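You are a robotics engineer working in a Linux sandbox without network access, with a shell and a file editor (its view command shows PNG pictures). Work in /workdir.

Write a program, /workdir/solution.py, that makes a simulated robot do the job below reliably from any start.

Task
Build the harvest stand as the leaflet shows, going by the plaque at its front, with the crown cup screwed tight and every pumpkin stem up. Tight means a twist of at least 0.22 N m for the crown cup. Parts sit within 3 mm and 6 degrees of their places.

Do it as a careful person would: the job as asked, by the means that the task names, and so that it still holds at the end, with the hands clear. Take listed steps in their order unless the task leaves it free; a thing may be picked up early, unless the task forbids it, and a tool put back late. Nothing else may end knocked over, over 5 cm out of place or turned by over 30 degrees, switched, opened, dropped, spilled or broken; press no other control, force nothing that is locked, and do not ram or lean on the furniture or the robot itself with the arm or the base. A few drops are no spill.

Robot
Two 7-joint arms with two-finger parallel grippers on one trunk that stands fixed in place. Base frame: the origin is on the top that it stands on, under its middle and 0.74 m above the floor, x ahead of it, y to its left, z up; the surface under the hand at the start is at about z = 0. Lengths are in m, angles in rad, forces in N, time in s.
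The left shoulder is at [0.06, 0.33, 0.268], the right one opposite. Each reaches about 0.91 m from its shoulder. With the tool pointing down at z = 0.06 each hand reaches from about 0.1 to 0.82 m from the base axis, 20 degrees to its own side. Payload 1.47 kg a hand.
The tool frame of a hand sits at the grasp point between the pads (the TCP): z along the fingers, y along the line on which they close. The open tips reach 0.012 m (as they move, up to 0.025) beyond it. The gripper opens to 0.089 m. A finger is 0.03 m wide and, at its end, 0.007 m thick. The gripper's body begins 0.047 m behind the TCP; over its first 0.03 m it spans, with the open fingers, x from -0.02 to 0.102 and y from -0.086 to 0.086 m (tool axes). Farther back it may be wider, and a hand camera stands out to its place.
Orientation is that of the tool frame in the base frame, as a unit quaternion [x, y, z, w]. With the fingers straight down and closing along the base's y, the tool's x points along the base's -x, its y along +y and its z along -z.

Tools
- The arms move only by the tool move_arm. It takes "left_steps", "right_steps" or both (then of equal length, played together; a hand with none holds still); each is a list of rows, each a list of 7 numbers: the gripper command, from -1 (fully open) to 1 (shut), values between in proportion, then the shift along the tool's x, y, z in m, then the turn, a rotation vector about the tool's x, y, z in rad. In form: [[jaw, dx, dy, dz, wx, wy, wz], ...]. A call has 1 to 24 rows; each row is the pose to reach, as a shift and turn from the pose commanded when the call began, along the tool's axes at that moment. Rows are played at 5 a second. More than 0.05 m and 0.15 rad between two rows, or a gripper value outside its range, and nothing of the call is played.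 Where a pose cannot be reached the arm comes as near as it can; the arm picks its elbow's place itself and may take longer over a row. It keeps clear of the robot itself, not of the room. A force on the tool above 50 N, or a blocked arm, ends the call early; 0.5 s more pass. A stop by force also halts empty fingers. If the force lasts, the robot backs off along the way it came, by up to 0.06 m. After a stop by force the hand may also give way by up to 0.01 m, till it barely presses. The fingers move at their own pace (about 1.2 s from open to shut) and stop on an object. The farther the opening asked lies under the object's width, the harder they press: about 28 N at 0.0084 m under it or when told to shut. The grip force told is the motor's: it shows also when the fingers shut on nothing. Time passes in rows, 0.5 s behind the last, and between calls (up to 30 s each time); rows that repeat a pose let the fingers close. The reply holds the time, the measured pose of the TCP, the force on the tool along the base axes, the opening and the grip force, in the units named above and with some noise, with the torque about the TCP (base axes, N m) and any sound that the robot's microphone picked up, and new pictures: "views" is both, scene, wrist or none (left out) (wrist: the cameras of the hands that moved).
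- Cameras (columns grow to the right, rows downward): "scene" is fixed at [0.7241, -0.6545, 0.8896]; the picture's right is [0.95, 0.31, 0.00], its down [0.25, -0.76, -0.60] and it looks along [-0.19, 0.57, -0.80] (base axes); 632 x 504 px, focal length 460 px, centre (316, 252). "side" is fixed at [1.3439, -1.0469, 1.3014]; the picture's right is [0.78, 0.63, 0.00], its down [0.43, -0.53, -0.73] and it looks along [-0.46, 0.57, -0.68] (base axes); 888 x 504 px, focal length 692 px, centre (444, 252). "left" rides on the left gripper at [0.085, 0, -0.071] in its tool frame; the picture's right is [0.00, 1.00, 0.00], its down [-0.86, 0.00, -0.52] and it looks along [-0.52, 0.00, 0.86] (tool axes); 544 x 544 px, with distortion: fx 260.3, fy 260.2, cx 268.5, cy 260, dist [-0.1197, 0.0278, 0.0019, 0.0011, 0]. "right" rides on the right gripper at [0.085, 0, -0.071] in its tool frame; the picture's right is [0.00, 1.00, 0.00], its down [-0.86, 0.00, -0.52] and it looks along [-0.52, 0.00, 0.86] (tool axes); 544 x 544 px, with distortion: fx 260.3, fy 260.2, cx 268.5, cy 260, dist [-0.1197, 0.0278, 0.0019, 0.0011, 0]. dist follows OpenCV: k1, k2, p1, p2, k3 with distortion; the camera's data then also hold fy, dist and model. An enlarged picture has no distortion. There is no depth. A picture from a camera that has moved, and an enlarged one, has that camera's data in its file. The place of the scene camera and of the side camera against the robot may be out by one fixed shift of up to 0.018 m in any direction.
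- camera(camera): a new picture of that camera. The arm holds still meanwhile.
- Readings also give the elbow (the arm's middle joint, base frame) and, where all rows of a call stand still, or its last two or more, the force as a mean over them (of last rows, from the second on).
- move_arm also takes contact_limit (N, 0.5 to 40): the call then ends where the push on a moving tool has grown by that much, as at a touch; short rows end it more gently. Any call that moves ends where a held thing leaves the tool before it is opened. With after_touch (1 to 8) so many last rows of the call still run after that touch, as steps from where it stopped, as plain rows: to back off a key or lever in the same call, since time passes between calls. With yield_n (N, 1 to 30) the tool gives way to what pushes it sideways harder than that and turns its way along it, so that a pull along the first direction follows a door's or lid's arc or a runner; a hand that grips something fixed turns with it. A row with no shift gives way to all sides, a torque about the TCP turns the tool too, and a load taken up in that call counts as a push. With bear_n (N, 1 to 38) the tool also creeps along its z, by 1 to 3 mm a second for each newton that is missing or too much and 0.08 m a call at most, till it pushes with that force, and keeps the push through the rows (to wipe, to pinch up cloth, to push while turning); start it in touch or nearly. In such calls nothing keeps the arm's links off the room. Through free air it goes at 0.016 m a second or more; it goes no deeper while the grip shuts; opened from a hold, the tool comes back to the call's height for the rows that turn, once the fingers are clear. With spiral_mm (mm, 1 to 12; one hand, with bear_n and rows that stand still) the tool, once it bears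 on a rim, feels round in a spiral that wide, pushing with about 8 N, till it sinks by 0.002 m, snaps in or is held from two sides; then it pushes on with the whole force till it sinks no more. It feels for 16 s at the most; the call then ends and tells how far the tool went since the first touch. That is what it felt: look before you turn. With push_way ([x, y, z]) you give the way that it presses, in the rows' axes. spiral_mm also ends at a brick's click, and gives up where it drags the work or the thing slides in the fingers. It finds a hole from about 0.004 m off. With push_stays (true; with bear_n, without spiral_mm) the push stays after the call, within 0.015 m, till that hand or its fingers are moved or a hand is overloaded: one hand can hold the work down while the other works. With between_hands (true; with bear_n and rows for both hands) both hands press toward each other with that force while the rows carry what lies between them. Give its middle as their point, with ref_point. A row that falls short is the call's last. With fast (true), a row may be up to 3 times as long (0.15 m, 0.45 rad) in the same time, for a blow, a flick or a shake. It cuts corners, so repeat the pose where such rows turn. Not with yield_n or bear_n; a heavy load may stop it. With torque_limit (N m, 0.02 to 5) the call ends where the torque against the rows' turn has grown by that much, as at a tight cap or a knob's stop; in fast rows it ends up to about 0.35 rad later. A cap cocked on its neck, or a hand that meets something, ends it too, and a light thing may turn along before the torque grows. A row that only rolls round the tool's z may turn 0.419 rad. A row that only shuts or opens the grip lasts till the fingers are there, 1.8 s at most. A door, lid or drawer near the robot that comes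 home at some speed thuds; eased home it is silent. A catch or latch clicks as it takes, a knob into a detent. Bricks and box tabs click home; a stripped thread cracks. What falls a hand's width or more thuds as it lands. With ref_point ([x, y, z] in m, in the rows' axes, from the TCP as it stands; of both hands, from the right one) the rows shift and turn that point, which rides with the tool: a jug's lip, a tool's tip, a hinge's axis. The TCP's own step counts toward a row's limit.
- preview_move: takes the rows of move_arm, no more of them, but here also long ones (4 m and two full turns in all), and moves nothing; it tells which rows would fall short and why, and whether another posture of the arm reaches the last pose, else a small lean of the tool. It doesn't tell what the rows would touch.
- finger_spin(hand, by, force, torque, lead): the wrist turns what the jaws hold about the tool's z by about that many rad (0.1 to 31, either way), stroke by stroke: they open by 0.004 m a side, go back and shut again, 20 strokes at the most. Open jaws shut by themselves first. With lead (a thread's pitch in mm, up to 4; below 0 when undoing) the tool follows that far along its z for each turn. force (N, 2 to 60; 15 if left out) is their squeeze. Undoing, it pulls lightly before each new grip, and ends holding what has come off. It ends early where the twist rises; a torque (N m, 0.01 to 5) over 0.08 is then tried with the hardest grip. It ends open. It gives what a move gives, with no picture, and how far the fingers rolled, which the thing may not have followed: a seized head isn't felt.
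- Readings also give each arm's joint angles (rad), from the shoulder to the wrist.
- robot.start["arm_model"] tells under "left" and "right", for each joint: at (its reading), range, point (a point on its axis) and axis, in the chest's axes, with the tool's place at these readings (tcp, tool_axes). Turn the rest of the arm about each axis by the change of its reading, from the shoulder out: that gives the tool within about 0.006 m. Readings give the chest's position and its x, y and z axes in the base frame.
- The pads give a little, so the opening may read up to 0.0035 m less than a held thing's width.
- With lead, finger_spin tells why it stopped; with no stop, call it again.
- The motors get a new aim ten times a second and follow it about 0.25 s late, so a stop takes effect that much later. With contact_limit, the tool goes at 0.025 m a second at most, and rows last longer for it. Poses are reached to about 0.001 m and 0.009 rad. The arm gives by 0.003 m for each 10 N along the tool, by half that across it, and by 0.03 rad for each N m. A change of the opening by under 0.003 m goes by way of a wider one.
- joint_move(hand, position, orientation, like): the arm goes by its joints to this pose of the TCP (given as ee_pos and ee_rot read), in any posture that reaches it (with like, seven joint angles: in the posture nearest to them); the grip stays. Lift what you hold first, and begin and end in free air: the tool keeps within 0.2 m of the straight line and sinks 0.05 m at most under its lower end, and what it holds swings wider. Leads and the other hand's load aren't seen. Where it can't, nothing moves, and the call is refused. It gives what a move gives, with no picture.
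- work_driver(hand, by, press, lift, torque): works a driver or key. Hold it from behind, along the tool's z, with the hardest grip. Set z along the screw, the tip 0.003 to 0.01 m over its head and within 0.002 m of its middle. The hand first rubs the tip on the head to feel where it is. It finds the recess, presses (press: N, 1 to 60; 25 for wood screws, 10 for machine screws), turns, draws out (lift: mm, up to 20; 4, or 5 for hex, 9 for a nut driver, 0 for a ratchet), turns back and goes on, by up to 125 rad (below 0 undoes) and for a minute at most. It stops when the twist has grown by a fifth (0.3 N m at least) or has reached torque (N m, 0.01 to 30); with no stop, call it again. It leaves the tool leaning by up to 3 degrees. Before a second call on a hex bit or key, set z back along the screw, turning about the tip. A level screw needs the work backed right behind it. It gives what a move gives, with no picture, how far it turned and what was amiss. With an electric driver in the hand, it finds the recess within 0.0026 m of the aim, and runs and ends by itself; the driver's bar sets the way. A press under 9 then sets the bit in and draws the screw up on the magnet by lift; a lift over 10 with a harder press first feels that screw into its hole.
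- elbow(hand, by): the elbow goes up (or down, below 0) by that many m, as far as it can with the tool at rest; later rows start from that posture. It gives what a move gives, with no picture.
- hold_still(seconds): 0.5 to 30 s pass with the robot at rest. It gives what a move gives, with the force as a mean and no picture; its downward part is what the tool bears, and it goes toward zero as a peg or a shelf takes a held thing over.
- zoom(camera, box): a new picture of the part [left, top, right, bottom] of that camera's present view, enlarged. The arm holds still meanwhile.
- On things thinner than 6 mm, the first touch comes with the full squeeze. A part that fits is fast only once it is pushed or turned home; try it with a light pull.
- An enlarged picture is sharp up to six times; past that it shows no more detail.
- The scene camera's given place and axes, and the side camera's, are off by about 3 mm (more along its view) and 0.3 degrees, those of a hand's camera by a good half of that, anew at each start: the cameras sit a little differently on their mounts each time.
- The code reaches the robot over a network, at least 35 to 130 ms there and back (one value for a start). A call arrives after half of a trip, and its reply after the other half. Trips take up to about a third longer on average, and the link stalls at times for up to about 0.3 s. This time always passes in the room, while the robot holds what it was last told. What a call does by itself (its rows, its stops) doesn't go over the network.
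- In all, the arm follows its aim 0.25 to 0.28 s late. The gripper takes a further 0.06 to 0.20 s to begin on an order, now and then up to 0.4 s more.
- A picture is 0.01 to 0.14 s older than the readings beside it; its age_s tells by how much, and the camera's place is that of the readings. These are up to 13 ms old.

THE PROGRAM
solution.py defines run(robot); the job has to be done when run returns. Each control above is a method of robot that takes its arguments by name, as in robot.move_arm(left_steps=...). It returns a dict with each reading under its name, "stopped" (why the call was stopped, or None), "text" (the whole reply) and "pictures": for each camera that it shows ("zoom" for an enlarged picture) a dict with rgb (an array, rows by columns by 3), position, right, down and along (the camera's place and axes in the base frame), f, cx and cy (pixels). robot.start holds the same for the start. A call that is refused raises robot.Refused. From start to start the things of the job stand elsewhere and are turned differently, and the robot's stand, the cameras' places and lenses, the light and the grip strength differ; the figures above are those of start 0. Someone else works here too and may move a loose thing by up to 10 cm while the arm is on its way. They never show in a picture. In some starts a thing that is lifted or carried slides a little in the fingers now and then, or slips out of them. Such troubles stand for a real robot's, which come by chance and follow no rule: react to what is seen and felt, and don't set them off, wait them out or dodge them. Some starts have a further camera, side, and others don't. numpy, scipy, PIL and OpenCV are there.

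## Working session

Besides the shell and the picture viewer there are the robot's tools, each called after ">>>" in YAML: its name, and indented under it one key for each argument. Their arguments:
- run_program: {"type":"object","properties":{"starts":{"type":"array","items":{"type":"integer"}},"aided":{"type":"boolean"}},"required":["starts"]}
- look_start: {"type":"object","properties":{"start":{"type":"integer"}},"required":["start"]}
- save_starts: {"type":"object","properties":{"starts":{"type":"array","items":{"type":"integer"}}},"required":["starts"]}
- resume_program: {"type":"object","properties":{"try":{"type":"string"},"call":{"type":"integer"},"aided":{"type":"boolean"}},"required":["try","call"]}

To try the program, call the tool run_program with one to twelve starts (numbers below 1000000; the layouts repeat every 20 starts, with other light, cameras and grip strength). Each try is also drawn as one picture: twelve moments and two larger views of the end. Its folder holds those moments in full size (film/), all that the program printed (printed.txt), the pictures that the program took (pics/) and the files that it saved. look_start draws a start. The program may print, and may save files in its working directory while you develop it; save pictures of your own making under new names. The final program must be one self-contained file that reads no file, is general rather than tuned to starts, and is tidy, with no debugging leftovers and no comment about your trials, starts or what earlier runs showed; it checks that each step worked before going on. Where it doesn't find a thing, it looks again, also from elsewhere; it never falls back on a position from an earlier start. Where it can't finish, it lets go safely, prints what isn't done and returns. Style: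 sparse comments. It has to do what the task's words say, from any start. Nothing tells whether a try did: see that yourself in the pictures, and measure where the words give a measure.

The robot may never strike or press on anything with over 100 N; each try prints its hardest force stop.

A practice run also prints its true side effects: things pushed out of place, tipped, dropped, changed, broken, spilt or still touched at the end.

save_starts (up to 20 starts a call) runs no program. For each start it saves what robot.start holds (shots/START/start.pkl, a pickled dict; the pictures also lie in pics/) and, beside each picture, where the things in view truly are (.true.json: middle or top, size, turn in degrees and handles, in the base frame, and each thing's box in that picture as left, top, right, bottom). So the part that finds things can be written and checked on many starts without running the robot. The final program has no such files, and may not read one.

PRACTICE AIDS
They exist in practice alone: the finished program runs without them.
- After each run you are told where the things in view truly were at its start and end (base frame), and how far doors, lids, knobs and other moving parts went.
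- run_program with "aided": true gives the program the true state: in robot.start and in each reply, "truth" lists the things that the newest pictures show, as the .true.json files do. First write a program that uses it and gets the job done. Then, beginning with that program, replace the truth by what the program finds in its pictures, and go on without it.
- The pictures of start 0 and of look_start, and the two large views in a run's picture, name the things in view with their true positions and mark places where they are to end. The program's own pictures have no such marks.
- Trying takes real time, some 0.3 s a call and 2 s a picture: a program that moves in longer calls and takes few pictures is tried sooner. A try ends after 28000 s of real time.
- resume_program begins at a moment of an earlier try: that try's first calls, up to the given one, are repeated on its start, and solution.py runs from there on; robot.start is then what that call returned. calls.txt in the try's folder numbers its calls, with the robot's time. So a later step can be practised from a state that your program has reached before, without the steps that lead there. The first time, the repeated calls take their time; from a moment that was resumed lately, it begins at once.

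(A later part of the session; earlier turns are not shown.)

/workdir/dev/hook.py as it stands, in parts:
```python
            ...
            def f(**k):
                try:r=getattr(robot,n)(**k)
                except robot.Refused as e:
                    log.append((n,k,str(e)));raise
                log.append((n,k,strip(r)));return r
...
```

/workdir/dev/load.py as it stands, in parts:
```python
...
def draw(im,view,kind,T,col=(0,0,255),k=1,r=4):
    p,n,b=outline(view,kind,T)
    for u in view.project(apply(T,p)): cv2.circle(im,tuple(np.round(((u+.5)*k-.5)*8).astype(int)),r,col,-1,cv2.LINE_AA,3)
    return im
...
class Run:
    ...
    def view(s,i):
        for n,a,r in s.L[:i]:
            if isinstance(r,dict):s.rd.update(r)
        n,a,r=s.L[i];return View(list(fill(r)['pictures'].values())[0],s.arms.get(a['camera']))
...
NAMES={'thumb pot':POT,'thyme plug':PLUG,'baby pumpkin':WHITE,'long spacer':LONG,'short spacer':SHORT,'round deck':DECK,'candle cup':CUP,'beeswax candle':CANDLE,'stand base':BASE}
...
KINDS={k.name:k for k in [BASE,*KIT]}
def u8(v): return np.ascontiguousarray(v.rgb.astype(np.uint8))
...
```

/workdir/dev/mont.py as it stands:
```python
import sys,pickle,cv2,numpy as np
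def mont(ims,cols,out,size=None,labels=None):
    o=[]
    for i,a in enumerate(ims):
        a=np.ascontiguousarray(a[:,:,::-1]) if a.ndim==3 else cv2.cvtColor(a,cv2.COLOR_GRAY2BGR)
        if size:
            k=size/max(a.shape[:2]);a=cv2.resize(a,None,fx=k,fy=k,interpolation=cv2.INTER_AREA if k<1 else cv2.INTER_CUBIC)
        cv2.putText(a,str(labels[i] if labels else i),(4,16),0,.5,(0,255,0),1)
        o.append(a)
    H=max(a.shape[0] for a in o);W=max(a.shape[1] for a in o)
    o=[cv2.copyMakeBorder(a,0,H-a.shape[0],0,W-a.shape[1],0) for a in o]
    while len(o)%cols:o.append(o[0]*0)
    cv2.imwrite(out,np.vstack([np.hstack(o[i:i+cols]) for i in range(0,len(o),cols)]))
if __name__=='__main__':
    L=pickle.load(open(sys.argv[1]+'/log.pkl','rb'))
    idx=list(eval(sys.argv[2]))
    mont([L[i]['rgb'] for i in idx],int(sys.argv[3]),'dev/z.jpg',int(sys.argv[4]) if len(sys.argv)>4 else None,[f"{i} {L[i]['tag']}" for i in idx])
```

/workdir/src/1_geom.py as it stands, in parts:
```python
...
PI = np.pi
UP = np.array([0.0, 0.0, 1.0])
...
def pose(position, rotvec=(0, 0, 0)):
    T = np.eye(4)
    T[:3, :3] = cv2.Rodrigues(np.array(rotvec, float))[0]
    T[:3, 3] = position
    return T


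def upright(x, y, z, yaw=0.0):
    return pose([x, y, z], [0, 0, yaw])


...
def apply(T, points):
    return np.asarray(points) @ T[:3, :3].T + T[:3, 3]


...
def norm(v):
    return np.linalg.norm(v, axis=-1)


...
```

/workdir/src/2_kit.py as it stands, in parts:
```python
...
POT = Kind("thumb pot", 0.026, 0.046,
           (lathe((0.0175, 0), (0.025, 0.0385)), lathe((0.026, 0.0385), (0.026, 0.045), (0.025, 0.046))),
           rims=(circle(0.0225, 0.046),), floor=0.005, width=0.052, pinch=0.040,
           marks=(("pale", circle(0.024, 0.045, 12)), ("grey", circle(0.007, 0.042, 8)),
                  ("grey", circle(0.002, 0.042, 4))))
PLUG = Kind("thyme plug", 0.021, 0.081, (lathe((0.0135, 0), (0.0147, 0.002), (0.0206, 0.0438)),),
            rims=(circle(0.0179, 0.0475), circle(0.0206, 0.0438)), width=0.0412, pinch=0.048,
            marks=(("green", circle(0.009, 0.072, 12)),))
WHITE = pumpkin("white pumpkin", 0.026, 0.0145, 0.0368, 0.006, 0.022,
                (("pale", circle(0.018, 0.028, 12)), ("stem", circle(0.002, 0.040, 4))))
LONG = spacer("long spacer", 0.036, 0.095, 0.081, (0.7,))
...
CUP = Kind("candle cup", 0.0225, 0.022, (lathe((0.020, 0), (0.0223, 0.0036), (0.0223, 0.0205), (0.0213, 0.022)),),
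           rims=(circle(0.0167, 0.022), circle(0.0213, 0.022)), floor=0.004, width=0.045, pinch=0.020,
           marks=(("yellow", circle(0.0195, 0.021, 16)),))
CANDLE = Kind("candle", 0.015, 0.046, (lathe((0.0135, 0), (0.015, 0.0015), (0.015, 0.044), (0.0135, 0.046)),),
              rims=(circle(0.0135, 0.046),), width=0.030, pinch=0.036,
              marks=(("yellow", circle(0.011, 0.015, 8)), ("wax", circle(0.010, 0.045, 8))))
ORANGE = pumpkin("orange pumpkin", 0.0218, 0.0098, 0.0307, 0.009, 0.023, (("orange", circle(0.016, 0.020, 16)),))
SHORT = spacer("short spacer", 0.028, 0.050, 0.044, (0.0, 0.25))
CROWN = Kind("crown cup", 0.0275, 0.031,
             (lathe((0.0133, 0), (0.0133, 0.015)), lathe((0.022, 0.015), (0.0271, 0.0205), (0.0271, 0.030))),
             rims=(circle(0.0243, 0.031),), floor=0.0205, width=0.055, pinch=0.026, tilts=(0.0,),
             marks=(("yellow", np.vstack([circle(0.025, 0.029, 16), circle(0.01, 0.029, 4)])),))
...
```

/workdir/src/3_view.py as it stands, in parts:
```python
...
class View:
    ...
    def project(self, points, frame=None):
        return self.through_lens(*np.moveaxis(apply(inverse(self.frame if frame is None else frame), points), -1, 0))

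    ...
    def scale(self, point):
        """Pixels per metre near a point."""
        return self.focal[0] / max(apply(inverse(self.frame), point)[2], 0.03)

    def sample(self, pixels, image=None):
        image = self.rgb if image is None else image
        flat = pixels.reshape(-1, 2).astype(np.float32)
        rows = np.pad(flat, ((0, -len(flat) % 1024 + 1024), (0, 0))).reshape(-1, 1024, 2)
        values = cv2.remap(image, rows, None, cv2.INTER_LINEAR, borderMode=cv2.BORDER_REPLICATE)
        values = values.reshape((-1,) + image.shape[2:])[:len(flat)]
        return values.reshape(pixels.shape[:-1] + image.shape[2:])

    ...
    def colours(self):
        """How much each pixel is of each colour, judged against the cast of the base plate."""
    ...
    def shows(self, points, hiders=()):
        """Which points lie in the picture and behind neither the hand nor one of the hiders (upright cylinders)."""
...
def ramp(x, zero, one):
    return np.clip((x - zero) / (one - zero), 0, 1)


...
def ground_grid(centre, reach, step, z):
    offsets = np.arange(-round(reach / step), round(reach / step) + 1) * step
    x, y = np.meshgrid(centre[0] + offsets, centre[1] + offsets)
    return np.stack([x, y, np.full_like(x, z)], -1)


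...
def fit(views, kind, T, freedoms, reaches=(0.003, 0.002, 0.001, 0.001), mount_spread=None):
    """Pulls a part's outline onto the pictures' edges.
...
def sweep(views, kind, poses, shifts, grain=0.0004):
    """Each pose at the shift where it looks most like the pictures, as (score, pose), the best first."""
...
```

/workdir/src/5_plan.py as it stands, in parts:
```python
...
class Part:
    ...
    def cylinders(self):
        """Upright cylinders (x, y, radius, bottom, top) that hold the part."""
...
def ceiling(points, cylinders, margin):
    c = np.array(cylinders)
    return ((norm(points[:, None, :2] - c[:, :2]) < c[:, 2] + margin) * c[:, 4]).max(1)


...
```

```bash
cd /workdir/dev; cat >> load.py <<'E'
def drops(pat='022_*'):
    for d in sorted(glob.glob('/workdir/runs/'+pat)):
        R=Run(os.path.basename(d))
        for e in pickle.load(open(d+'/drops.pkl','rb')):
            i=e['idx'][0];j=max(k for k in range(i) if R.L[k][0]=='zoom' and k<i-1)
            tool=R.view(j).tool[:3,3];tr=R.L[j][2].get('truth') or []
            same=lambda L:[t for t in L if t['name'] in NAMES and NAMES[t['name']].name==e['kind']]
            after={tuple(t['centre']):t for k in e['idx'] for t in same(R.L[k][2].get('truth') or [])}
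            old={tuple(t['centre']) for k in range(j+1) if isinstance(R.L[k][2],dict) for t in same(R.L[k][2].get('truth') or [])}
            new=[t for c,t in after.items() if all(norm(np.array(c)-o)>.0015 for o in old)]
            e['true']=min(new,key=lambda t:norm((t['centre']-e['c'])[:2])) if new else None
            e['R']=R;e['run']=os.path.basename(d);yield e
E
cat > t6.py <<'E'
from load import *
ims=[];lab=[]
for n,e in enumerate(drops()):
    t=e['true'];print(n,e['run'],e['kind'],e['c'],t and (np.array(t['centre']),t['tilt'],round(norm((t['centre']-e['c'])[:2]),3)))
    ims.append(u8(e['R'].view(e['idx'][1])));lab.append(f"{n} {e['kind']}")
mont(ims[:30],6,'/workdir/dev/z.jpg',330,lab)
E
python3 t6.py
```

```text
0 022_start0 thumb pot [ 0.57 -0.2   0.1 ] (array([ 0.55, -0.17,  0.02]), 81, np.float64(0.034))
1 022_start0 thumb pot [ 0.59 -0.42  0.1 ] (array([ 0.58, -0.46,  0.03]), 0, np.float64(0.044))
2 022_start0 thyme plug [ 0.5  -0.22  0.17] (array([ 0.54, -0.26,  0.03]), 81, np.float64(0.056))
3 022_start0 thyme plug [ 0.45 -0.16  0.11] (array([ 0.41, -0.17,  0.02]), 81, np.float64(0.048))
4 022_start0 thyme plug [ 0.53 -0.37  0.17] (array([ 0.57, -0.36,  0.03]), 81, np.float64(0.047))
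5 022_start0 white pumpkin [ 0.43 -0.12  0.11] (array([ 0.43, -0.13,  0.05]), 4, np.float64(0.007))
6 022_start0 long spacer [0.37 0.36 0.1 ] (array([0.36, 0.3 , 0.04]), 81, np.float64(0.057))
7 022_start0 candle cup [0.52 0.03 0.24] (array([0.52, 0.05, 0.04]), 0, np.float64(0.016))
8 022_start0 candle cup [0.53 0.2  0.13] (array([0.52, 0.23, 0.02]), 0, np.float64(0.029))
9 022_start0 candle [0.54 0.05 0.22] (array([ 0.94, -0.03, -0.72]), 90, np.float64(0.409))
10 022_start0 orange pumpkin [0.57 0.08 0.24] None
11 022_start0 short spacer [0.49 0.08 0.24] (array([0.31, 0.18, 0.04]), 42, np.float64(0.203))
12 022_start0 crown cup [0.52 0.04 0.24] None
13 022_start2 candle cup [0.49 0.01 0.2 ] (array([0.49, 0.01, 0.14]), 0, np.float64(0.003))
14 022_start2 candle [ 0.54 -0.04  0.21] (array([ 0.54, -0.04,  0.15]), 0, np.float64(0.003))
15 022_start2 short spacer [0.49 0.05 0.24] (array([0.5 , 0.12, 0.02]), 90, np.float64(0.07))
16 022_start2 crown cup [0.56 0.1  0.25] None
17 022_start3 candle cup [0.51 0.01 0.2 ] (array([0.51, 0.01, 0.14]), 0, np.float64(0.002))
18 022_start3 candle [ 0.56 -0.05  0.21] (array([ 0.56, -0.05,  0.15]), 0, np.float64(0.002))
19 022_start3 candle [0.55 0.14 0.2 ] None
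20 022_start3 orange pumpkin [0.58 0.04 0.24] None
21 022_start3 crown cup [0.54 0.03 0.25] None
22 022_start3 orange pumpkin [0.6  0.18 0.18] None
23 022_start4 thumb pot [ 0.44 -0.09  0.24] (array([ 0.32, -0.16,  0.02]), 81, np.float64(0.139))
24 022_start4 thyme plug [ 0.52 -0.06  0.24] (array([ 0.51, -0.03,  0.04]), 81, np.float64(0.041))
25 022_start4 thyme plug [ 0.5  -0.3   0.13] (array([ 0.52, -0.32,  0.03]), 96, np.float64(0.03))
26 022_start4 thyme plug [ 0.53 -0.18  0.11] (array([ 0.54, -0.2 ,  0.05]), 0, np.float64(0.023))
27 022_start4 white pumpkin [ 0.45 -0.19  0.19] (array([ 0.37, -0.14,  0.02]), 31, np.float64(0.095))
28 022_start4 white pumpkin [0.44 0.03 0.18] (array([0.45, 0.02, 0.05]), 135, np.float64(0.016))
29 022_start4 white pumpkin [ 0.44 -0.19  0.14] (array([ 0.43, -0.2 ,  0.03]), 0, np.float64(0.014))
30 022_start4 long spacer [0.47 0.23 0.13] (array([0.54, 0.25, 0.04]), 108, np.float64(0.077))
31 022_start4 candle cup [0.53 0.07 0.24] (array([0.53, 0.09, 0.02]), 16, np.float64(0.02))
32 022_start4 orange pumpkin [0.58 0.08 0.24] None
33 022_start4 orange pumpkin [ 0.53 -0.05  0.21] None
34 022_start4 short spacer [0.49 0.04 0.24] (array([0.5 , 0.07, 0.05]), 2, np.float64(0.025))
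35 022_start4 crown cup [0.55 0.07 0.24] None
36 022_start4 orange pumpkin [0.56 0.01 0.24] None
37 022_start5 candle [0.49 0.01 0.21] (array([0.49, 0.01, 0.15]), 0, np.float64(0.001))
38 022_start5 candle [ 0.49 -0.1   0.22] None
39 022_start5 orange pumpkin [0.58 0.16 0.19] None
40 022_start5 short spacer [0.47 0.26 0.18] (array([0.42, 0.29, 0.02]), 90, np.float64(0.069))
41 022_start5 crown cup [0.55 0.08 0.24] None
42 022_start5 orange pumpkin [0.6  0.23 0.15] None
43 022_start6 candle cup [0.51 0.01 0.2 ] (array([0.51, 0.01, 0.14]), 0, np.float64(0.001))
44 022_start6 candle [0.57 0.09 0.22] (array([0.54, 0.17, 0.02]), 90, np.float64(0.083))
45 022_start6 candle [0.55 0.13 0.21] (array([0.27, 0.18, 0.01]), 90, np.float64(0.289))
46 022_start6 orange pumpkin [0.51 0.03 0.24] None
47 022_start6 short spacer [0.44 0.33 0.13] (array([0.43, 0.35, 0.03]), 0, np.float64(0.022))
48 022_start6 crown cup [0.59 0.25 0.19] None
49 022_start7 candle cup [ 0.46 -0.1   0.21] (array([ 0.46, -0.1 ,  0.14]), 0, np.float64(0.002))
50 022_start7 candle [0.48 0.08 0.21] (array([0.49, 0.09, 0.03]), 43, np.float64(0.012))
51 022_start7 candle [0.52 0.04 0.22] None
52 022_start7 orange pumpkin [0.54 0.03 0.24] None
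53 022_start7 orange pumpkin [0.47 0.02 0.24] None
54 022_start7 short spacer [0.44 0.32 0.13] (array([0.43, 0.34, 0.03]), 0, np.float64(0.02))
55 022_start7 crown cup [0.58 0.28 0.15] None
56 022_start9 thumb pot [0.52 0.03 0.09] (array([0.52, 0.03, 0.05]), 0, np.float64(0.001))
57 022_start9 thumb pot [ 0.39 -0.05  0.18] (array([ 0.44, -0.07,  0.04]), 81, np.float64(0.051))
58 022_start9 thyme plug [ 0.53 -0.04  0.16] (array([ 0.5 , -0.02,  0.04]), 81, np.float64(0.038))
59 022_start9 thyme plug [ 0.52 -0.29  0.15] (array([ 0.6 , -0.12,  0.02]), 81, np.float64(0.192))
60 022_start9 thyme plug [ 0.51 -0.4   0.1 ] (array([ 0.65, -0.47,  0.03]), 82, np.float64(0.153))
61 022_start9 white pumpkin [ 0.42 -0.23  0.13] (array([ 0.39, -0.24,  0.03]), 0, np.float64(0.028))
62 022_start9 white pumpkin [ 0.45 -0.21  0.14] (array([ 0.44, -0.23,  0.03]), 0, np.float64(0.025))
63 022_start9 long spacer [0.41 0.3  0.1 ] (array([0.37, 0.39, 0.03]), 90, np.float64(0.093))
64 022_start9 candle cup [ 0.53 -0.04  0.21] (array([ 1.38,  0.11, -0.73]), 180, np.float64(0.868))
65 022_start9 candle cup [0.54 0.04 0.24] (array([0.55, 0.08, 0.02]), 93, np.float64(0.041))
66 022_start9 candle [ 0.53 -0.04  0.21] (array([ 0.55, -0.05,  0.04]), 102, np.float64(0.024))
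67 022_start9 short spacer [0.44 0.32 0.14] (array([0.46, 0.34, 0.02]), 90, np.float64(0.025))
68 022_start9 crown cup [0.52 0.03 0.25] None
```

View /workdir/dev/z.jpg

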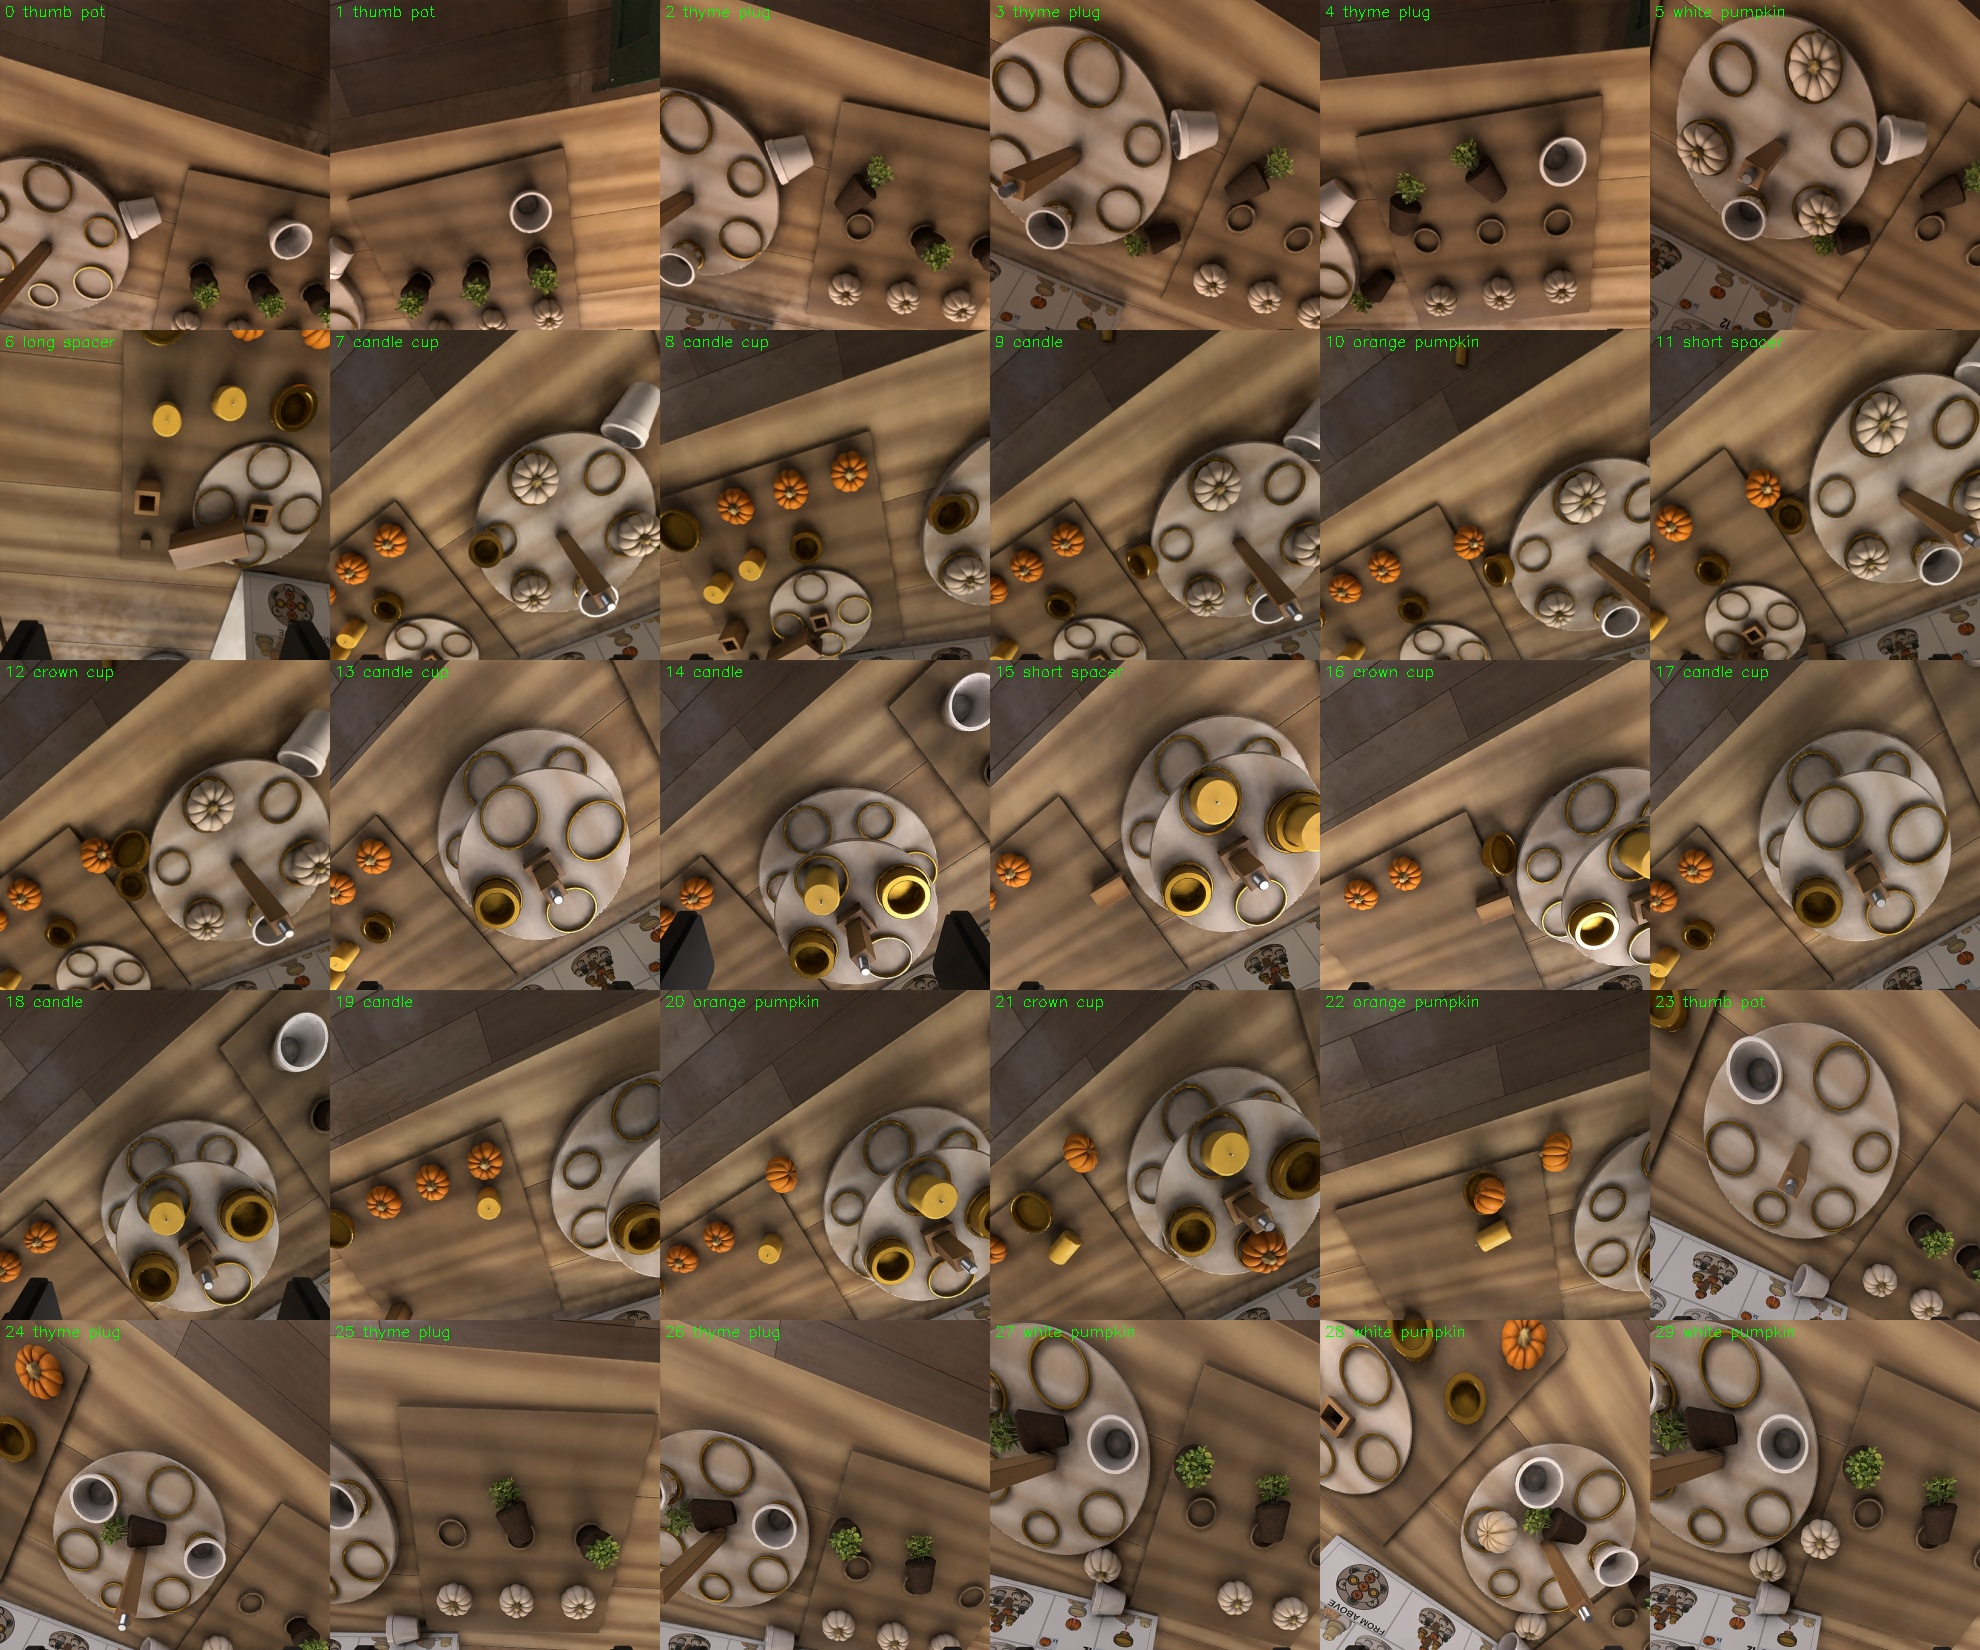

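```bash
cd /workdir/dev; cat > ff.py <<'E'
from load import *
SKIN={POT:'grey',WHITE:'grey',PLUG:'soil',LONG:'wood',SHORT:'wood',CUP:'yellow',CROWN:'yellow',CANDLE:'yellow',ORANGE:'orange'}
def middle(kind): return np.vstack(kind.solids)[:,2].max()/2*UP
def attitudes(kind):
    out=[]
    for tilt in np.arange(5 if kind.is_square or kind is CANDLE else 9)*PI/8:
        n=24 if kind.is_square else max(round(16*np.sin(tilt)),1)
        out+=[upright(0,0,0,k*2*PI/n)@pose([0,0,0],[0,tilt,0])@pose(-middle(kind)) for k in range(n)]
    return out
def skinmap(v,kind):
    if SKIN[kind]=='soil':
        l=np.log(cv2.GaussianBlur(v.rgb,(0,0),.8)+8)[...,1];size=int(0.035*v.scale(v.eye*[1,1,0]+.04*UP))|1
        return ramp(l-cv2.blur(l,(4*size,4*size)),-.2,-.6)
    return v.colours[SKIN[kind]]
def skin(views,kind,pts):
    sc=[]
    for v in views:
        m=cv2.GaussianBlur(skinmap(v,kind).astype(np.float32),(0,0),.008*v.scale(pts.mean(0)))
        sc.append(np.where(v.shows(pts),v.sample(v.project(pts),m),np.nan))
    sc=np.array(sc);ok=np.isfinite(sc).sum(0)>=2
    return np.where(ok,np.nan_to_num(sc,nan=1).min(0),0)
def find_any(views,kind,centre,reach,parts,N=14):
    cyl=np.array([c for p in parts for c in p.cylinders()])
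    for v in views:v.hiders=[(x,y,r-.001,lo+.002,hi-.002) for x,y,r,lo,hi in cyl]
    pts=np.vstack([ground_grid(centre,reach,.004,z).reshape(-1,3) for z in np.arange(.013,.19,.008)])
    pts=pts[pts[:,2]<np.maximum(ceiling(pts,cyl[cyl[:,2]>.012],.02),.01)+.033]
    inside=((norm(pts[:,None,:2]-cyl[:,:2])<cyl[:,2]+.008)&(pts[:,2:]>cyl[:,3]-.008)&(pts[:,2:]<cyl[:,4]+.008)).any(1)
    pts=pts[~inside];s=skin(views,kind,pts);pts=pts[s>.25]
    tiles=np.floor(pts[:,:2]/.06).astype(int)@[1,1000];found=[];A=attitudes(kind)
    for t in np.unique(tiles):
        p=pts[tiles==t];c=p[norm(p-p.mean(0)).argmin()]
        vs=[v for v in views if v.shows(c)]
        found+=sweep(vs,kind,[pose(c)@a for a in A],p-c,.0015)[:3]
    found.sort(key=lambda f:-f[0]);res=[]
    F=np.diag([.01,.01,.01,.3,.3,.3])[:5+kind.is_square];F[3:,:3]=-np.cross(F[3:,3:],middle(kind))
    for k,(s0,T) in enumerate(found[:N]):
        vs=[v for v in views if v.shows(apply(T,middle(kind)))]
        T,m=fit(vs,kind,T,F,(.005,.004,.003,.002,.002,.0015))
        s1=sweep(vs,kind,[T],np.zeros((1,3)),.0006)[0][0]
        res.append((s1,T,m,s0,k,float(skin(views,kind,apply(T,middle(kind))[None])[0])))
    return sorted(res,key=lambda f:-f[0]),len(np.unique(tiles))
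if __name__=='__main__':
    out={};par=int(sys.argv[1])
    for n,e in enumerate(drops()):
        if n%2!=par:continue
        K=KINDS[e['kind']];views=[e['R'].view(i) for i in e['idx']];t0=time.time()
        res,nt=find_any(views,K,e['c'],.18,[Part(KINDS[k],T) for k,T,_ in e['parts']]);out[n]=res
        t=e['true'];f=lambda r:'%.2f m%.2f c%.2f #%d sk%.2f %s t%d'%(r[0],r[2],r[3],r[4],r[5],np.round(apply(r[1],K.height/2*UP)*1000),np.degrees(np.arccos(r[1][2,2])))
        other=[r for r in res if norm(apply(r[1],middle(K))-apply(res[0][1],middle(K)))>.03]
        print(n,K.name,nt,'%.0fs'%(time.time()-t0),t and (np.round(np.array(t['centre'])*1000).tolist(),t['tilt']),'|',res and f(res[0]),'|',other and '%.2f'%other[0][0],flush=True)
    pickle.dump(out,open(f'ff{par}.pkl','wb'))
E
export OMP_NUM_THREADS=1 OPENBLAS_NUM_THREADS=1; timeout 560 python3 ff.py 0 > o0 2>&1 & OMP_NUM_THREADS=1 OPENBLAS_NUM_THREADS=1 timeout 560 python3 ff.py 1 > o1 2>&1; wait; sort -n o0 o1
```

```text
0 thumb pot 29 12s ([554.0, -168.0, 22.0], 81) | 0.79 m0.55 c0.75 #2 sk0.98 [ 437. -120.   32.] t152 | 0.73
1 thumb pot 19 8s ([582.0, -460.0, 31.0], 0) | 0.85 m0.87 c0.74 #2 sk0.99 [ 581. -461.   30.] t1 | 0.39
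2 thyme plug 24 9s ([541.0, -264.0, 28.0], 81) | 0.50 m0.60 c0.49 #0 sk0.54 [ 539. -266.   19.] t112 | 0.40
3 thyme plug 25 8s ([408.0, -175.0, 19.0], 81) | 0.67 m0.65 c0.53 #7 sk0.34 [387. -43.  64.] t140 | 0.62
4 thyme plug 26 9s ([575.0, -363.0, 28.0], 81) | 0.81 m0.91 c0.55 #7 sk0.98 [ 407. -175.   18.] t83 | 0.69
5 white pumpkin 30 40s ([433.0, -126.0, 46.0], 4) | 0.88 m0.69 c0.83 #1 sk0.90 [523.  29.  22.] t85 | 0.76
6 long spacer 44 26s ([361.0, 300.0, 37.0], 81) | 0.35 m0.47 c0.43 #1 sk0.49 [521. 191.  13.] t89 | 0.34
7 candle cup 4 2s ([522.0, 47.0, 42.0], 0) | 0.74 m0.88 c0.74 #0 sk0.73 [522.  47.  43.] t179 | 0.47
8 candle cup 14 5s ([522.0, 228.0, 19.0], 0) | 0.77 m0.86 c0.71 #3 sk0.31 [522.  47.  43.] t178 | 0.74
9 candle 4 2s ([942.0, -25.0, -725.0], 90) | 0.64 m0.58 c0.58 #1 sk0.29 [521. 229.  23.] t38 | 0.41
10 orange pumpkin 7 7s None | 0.72 m0.48 c0.87 #2 sk0.23 [521. 230.  16.] t105 | 0.52
11 short spacer 40 19s ([310.0, 176.0, 36.0], 42) | 0.72 m0.90 c0.48 #0 sk0.00 [310. 176.  36.] t42 | 0.47
12 crown cup 5 3s None | 0.69 m0.68 c0.66 #0 sk0.65 [558.  65.  18.] t48 | 0.54
13 candle cup 5 3s ([486.0, 14.0, 138.0], 0) | 0.80 m0.86 c0.77 #2 sk0.70 [487.  14. 139.] t176 | 0.58
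14 candle 7 3s ([542.0, -41.0, 150.0], 0) | 0.82 m0.92 c0.57 #1 sk0.94 [543. -40. 149.] t0 | 0.49
15 short spacer 41 22s ([501.0, 115.0, 22.0], 90) | 0.68 m0.79 c0.62 #0 sk0.92 [501. 115.  21.] t90 | 0.46
16 crown cup 3 2s None | 0.76 m0.86 c0.68 #3 sk0.62 [567.  86.  18.] t48 | 0.72
17 candle cup 4 3s ([507.0, 7.0, 138.0], 0) | 0.78 m0.81 c0.77 #0 sk0.63 [508.   7. 139.] t171 | 0.46
18 candle 5 2s ([559.0, -47.0, 150.0], 0) | 0.84 m0.91 c0.81 #0 sk0.92 [559. -47. 149.] t0 | 0.46
19 candle 4 2s None | 0.85 m0.79 c0.82 #0 sk0.85 [555. 151.  30.] t0 | 0.58
20 orange pumpkin 4 6s None | 0.92 m0.82 c0.73 #1 sk0.95 [632.  88.  17.] t111 | 0.42
21 crown cup 11 5s None | 0.76 m0.76 c0.78 #2 sk0.94 [609. 186.  20.] t4 | 0.68
22 orange pumpkin 5 7s None | 0.98 m0.85 c0.82 #0 sk0.93 [632.  87.  17.] t114 | 0.97
23 thumb pot 35 15s ([320.0, -162.0, 22.0], 81) | 0.74 m0.59 c0.78 #1 sk0.98 [437.  20.  34.] t151 | 0.73
24 thyme plug 10 4s ([506.0, -27.0, 45.0], 81) | 0.56 m0.66 c0.55 #1 sk0.97 [505. -26.  41.] t87 | 0.46
25 thyme plug 12 5s ([524.0, -322.0, 31.0], 96) | 0.66 m0.79 c0.54 #2 sk0.51 [ 533. -115.   62.] t142 | 0.62
26 thyme plug 14 6s ([536.0, -204.0, 49.0], 0) | 0.67 m0.83 c0.47 #11 sk0.97 [506. -25.  41.] t86 | 0.64
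27 white pumpkin 25 38s ([369.0, -139.0, 24.0], 31) | 0.71 m0.58 c0.87 #1 sk0.87 [395. -48.  27.] t128 | 0.44
28 white pumpkin 34 52s ([452.0, 18.0, 47.0], 135) | 0.82 m0.76 c0.78 #3 sk0.95 [412. 177.  17.] t114 | 0.79
29 white pumpkin 26 40s ([435.0, -195.0, 29.0], 0) | 0.92 m0.74 c0.84 #2 sk0.88 [395. -47.  26.] t71 | 0.52
30 long spacer 46 29s ([543.0, 248.0, 43.0], 108) | 0.46 m0.47 c0.42 #4 sk0.87 [369.  59.  14.] t67 | 0.42
31 candle cup 4 2s ([527.0, 89.0, 16.0], 16) | 0.78 m0.76 c0.77 #0 sk0.69 [528.  89.  17.] t164 | 0.37
32 orange pumpkin 9 10s None | 0.40 m0.77 c0.62 #0 sk0.66 [596. 141.  21.] t135 | 0.36
33 orange pumpkin 5 5s None | 0.43 m0.42 c0.42 #4 sk0.24 [523.  95.  32.] t73 | 0.32
34 short spacer 42 21s ([497.0, 66.0, 50.0], 2) | 0.67 m0.92 c0.54 #0 sk0.54 [498.  66.  48.] t2 | 0.55
35 crown cup 5 3s None | 0.75 m0.79 c0.76 #0 sk0.76 [568.  78.  18.] t49 | 0.44
36 orange pumpkin 9 9s None | 0.74 m0.73 c0.60 #6 sk0.93 [665. -65.  13.] t140 | 0.48
37 candle 6 3s ([492.0, 9.0, 154.0], 0) | 0.80 m0.86 c0.69 #0 sk0.96 [492.   9. 153.] t0 | 0.52
38 candle 8 3s None | 0.78 m0.87 c0.57 #4 sk0.96 [487. -98. 153.] t1 | 0.76
39 orange pumpkin 6 8s None | 0.42 m0.73 c0.57 #1 sk0.69 [593. 176.  20.] t135 | 0.24
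40 short spacer 49 31s ([416.0, 294.0, 22.0], 90) | 0.68 m0.88 c0.54 #0 sk0.93 [416. 294.  20.] t90 | 0.38
41 crown cup 8 4s None | 0.72 m0.79 c0.42 #7 sk0.62 [596. 107.  22.] t74 | 0.46
42 orange pumpkin 6 8s None | 0.60 m0.78 c0.60 #6 sk0.70 [600. 233.  23.] t129 | 0.48
43 candle cup 3 2s ([505.0, 7.0, 138.0], 0) | 0.75 m0.66 c0.76 #1 sk0.86 [505.   6. 139.] t170 | 0.12
44 candle 6 3s ([538.0, 171.0, 23.0], 90) | 0.88 m0.99 c0.52 #6 sk0.95 [538. 171.  22.] t91 | 0.57
45 candle 6 2s ([270.0, 183.0, 15.0], 90) | 0.86 m0.97 c0.87 #0 sk0.95 [670.  62.  14.] t86 | 0.66
46 orange pumpkin 4 5s None | 0.75 m0.55 c0.82 #2 sk0.21 [504.   8. 134.] t124 | 0.68
47 short spacer 49 31s ([431.0, 355.0, 33.0], 0) | 0.75 m0.97 c0.59 #2 sk0.41 [431. 355.  31.] t0 | 0.37
48 crown cup 4 3s None | 0.85 m0.71 c0.85 #0 sk0.95 [595. 271.  43.] t165 | 0.41
49 candle cup 5 3s ([456.0, -100.0, 138.0], 0) | 0.76 m0.59 c0.77 #2 sk0.65 [456. -99. 139.] t161 | 0.46
50 candle 6 3s ([487.0, 85.0, 26.0], 43) | 0.84 m0.91 c0.32 #8 sk0.94 [487.  86.  25.] t42 | 0.40
51 candle 8 3s None | 0.85 m0.90 c0.63 #2 sk0.95 [487.  86.  24.] t42 | 0.83
52 orange pumpkin 8 10s None | 0.78 m0.80 c0.78 #3 sk0.96 [576.  84.  18.] t89 | 0.68
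53 orange pumpkin 8 10s None | 0.66 m0.60 c1.01 #1 sk0.39 [458. -98. 136.] t126 | 0.60
54 short spacer 49 31s ([432.0, 339.0, 33.0], 0) | 0.72 m0.95 c0.58 #0 sk0.40 [432. 339.  32.] t0 | 0.34
55 crown cup 7 4s None | 0.78 m0.76 c0.80 #0 sk0.97 [583. 308.  39.] t162 | 0.60
56 thumb pot 30 13s ([519.0, 29.0, 47.0], 0) | 0.85 m0.97 c0.74 #11 sk1.00 [518.  28.  46.] t0 | 0.80
57 thumb pot 35 15s ([441.0, -68.0, 45.0], 81) | 0.78 m0.93 c0.69 #7 sk1.00 [518.  28.  46.] t0 | 0.73
58 thyme plug 15 6s ([498.0, -22.0, 43.0], 81) | 0.71 m0.62 c0.70 #0 sk0.38 [516.  32.  58.] t18 | 0.67
59 thyme plug 23 8s ([600.0, -116.0, 19.0], 81) | 0.69 m0.82 c0.54 #4 sk0.86 [ 601. -116.   18.] t87 | 0.67
60 thyme plug 14 6s ([646.0, -473.0, 27.0], 82) | 0.70 m0.61 c0.52 #5 sk0.18 [ 502. -343.   24.] t10 | 0.70
61 white pumpkin 28 38s ([393.0, -239.0, 29.0], 0) | 0.57 m0.67 c0.68 #3 sk0.97 [560. -50.  35.] t87 | 0.56
62 white pumpkin 22 33s ([440.0, -230.0, 29.0], 0) | 0.54 m0.61 c0.80 #1 sk0.96 [568. -52.  29.] t94 | 0.47
63 long spacer 48 34s ([369.0, 386.0, 33.0], 90) | 0.46 m0.55 c0.48 #1 sk0.97 [390. 480.  13.] t90 | 0.44
64 candle cup 0 0s ([1383.0, 109.0, -729.0], 180) | [] | []
65 candle cup 3 2s ([548.0, 80.0, 22.0], 93) | 0.70 m0.77 c0.48 #2 sk0.86 [548.  80.  21.] t92 | []
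66 candle 7 2s ([553.0, -48.0, 43.0], 102) | 0.80 m0.84 c0.58 #2 sk0.94 [552. -49.  43.] t105 | 0.30
67 short spacer 49 30s ([458.0, 335.0, 22.0], 90) | 0.70 m0.74 c0.64 #0 sk0.93 [458. 335.  22.] t91 | 0.39
68 crown cup 6 3s None | 0.59 m0.66 c0.56 #0 sk0.91 [561. -44.  40.] t165 | 0.28
```

```bash
cd /workdir/dev; cat > t6.py <<'E'
from ff import *
out={**pickle.load(open('ff0.pkl','rb')),**pickle.load(open('ff1.pkl','rb'))}
ims=[];lab=[]
for n,e in enumerate(drops()):
    if n not in eval(sys.argv[1]):continue
    K=KINDS[e['kind']];t=e['true'];c=np.array(t['centre']) if t else apply(out[n][0][1],middle(K))
    for i in e['idx']:
        v=e['R'].view(i);k=3;im=cv2.resize(u8(v),None,fx=k,fy=k,interpolation=cv2.INTER_CUBIC);sk=cv2.resize((skinmap(v,K)*255).astype(np.uint8),None,fx=k,fy=k)
        near=[r for r in out[n] if norm(r[1][:3,3]-c)<.07]
        if near:draw(im,v,K,near[0][1],(0,255,255),k,6)
        u=v.project(c)*k;r=int(.06*v.scale(c)*k)
        for a in(im,sk):ims.append(cv2.getRectSubPix(a,(2*r,2*r),tuple(map(float,u))));lab.append(n)
mont(ims,6,'/workdir/dev/z.jpg',220,lab)
E
python3 t6.py '(2,6,30,63,32,39,25)'
```

```text
(no output)
```

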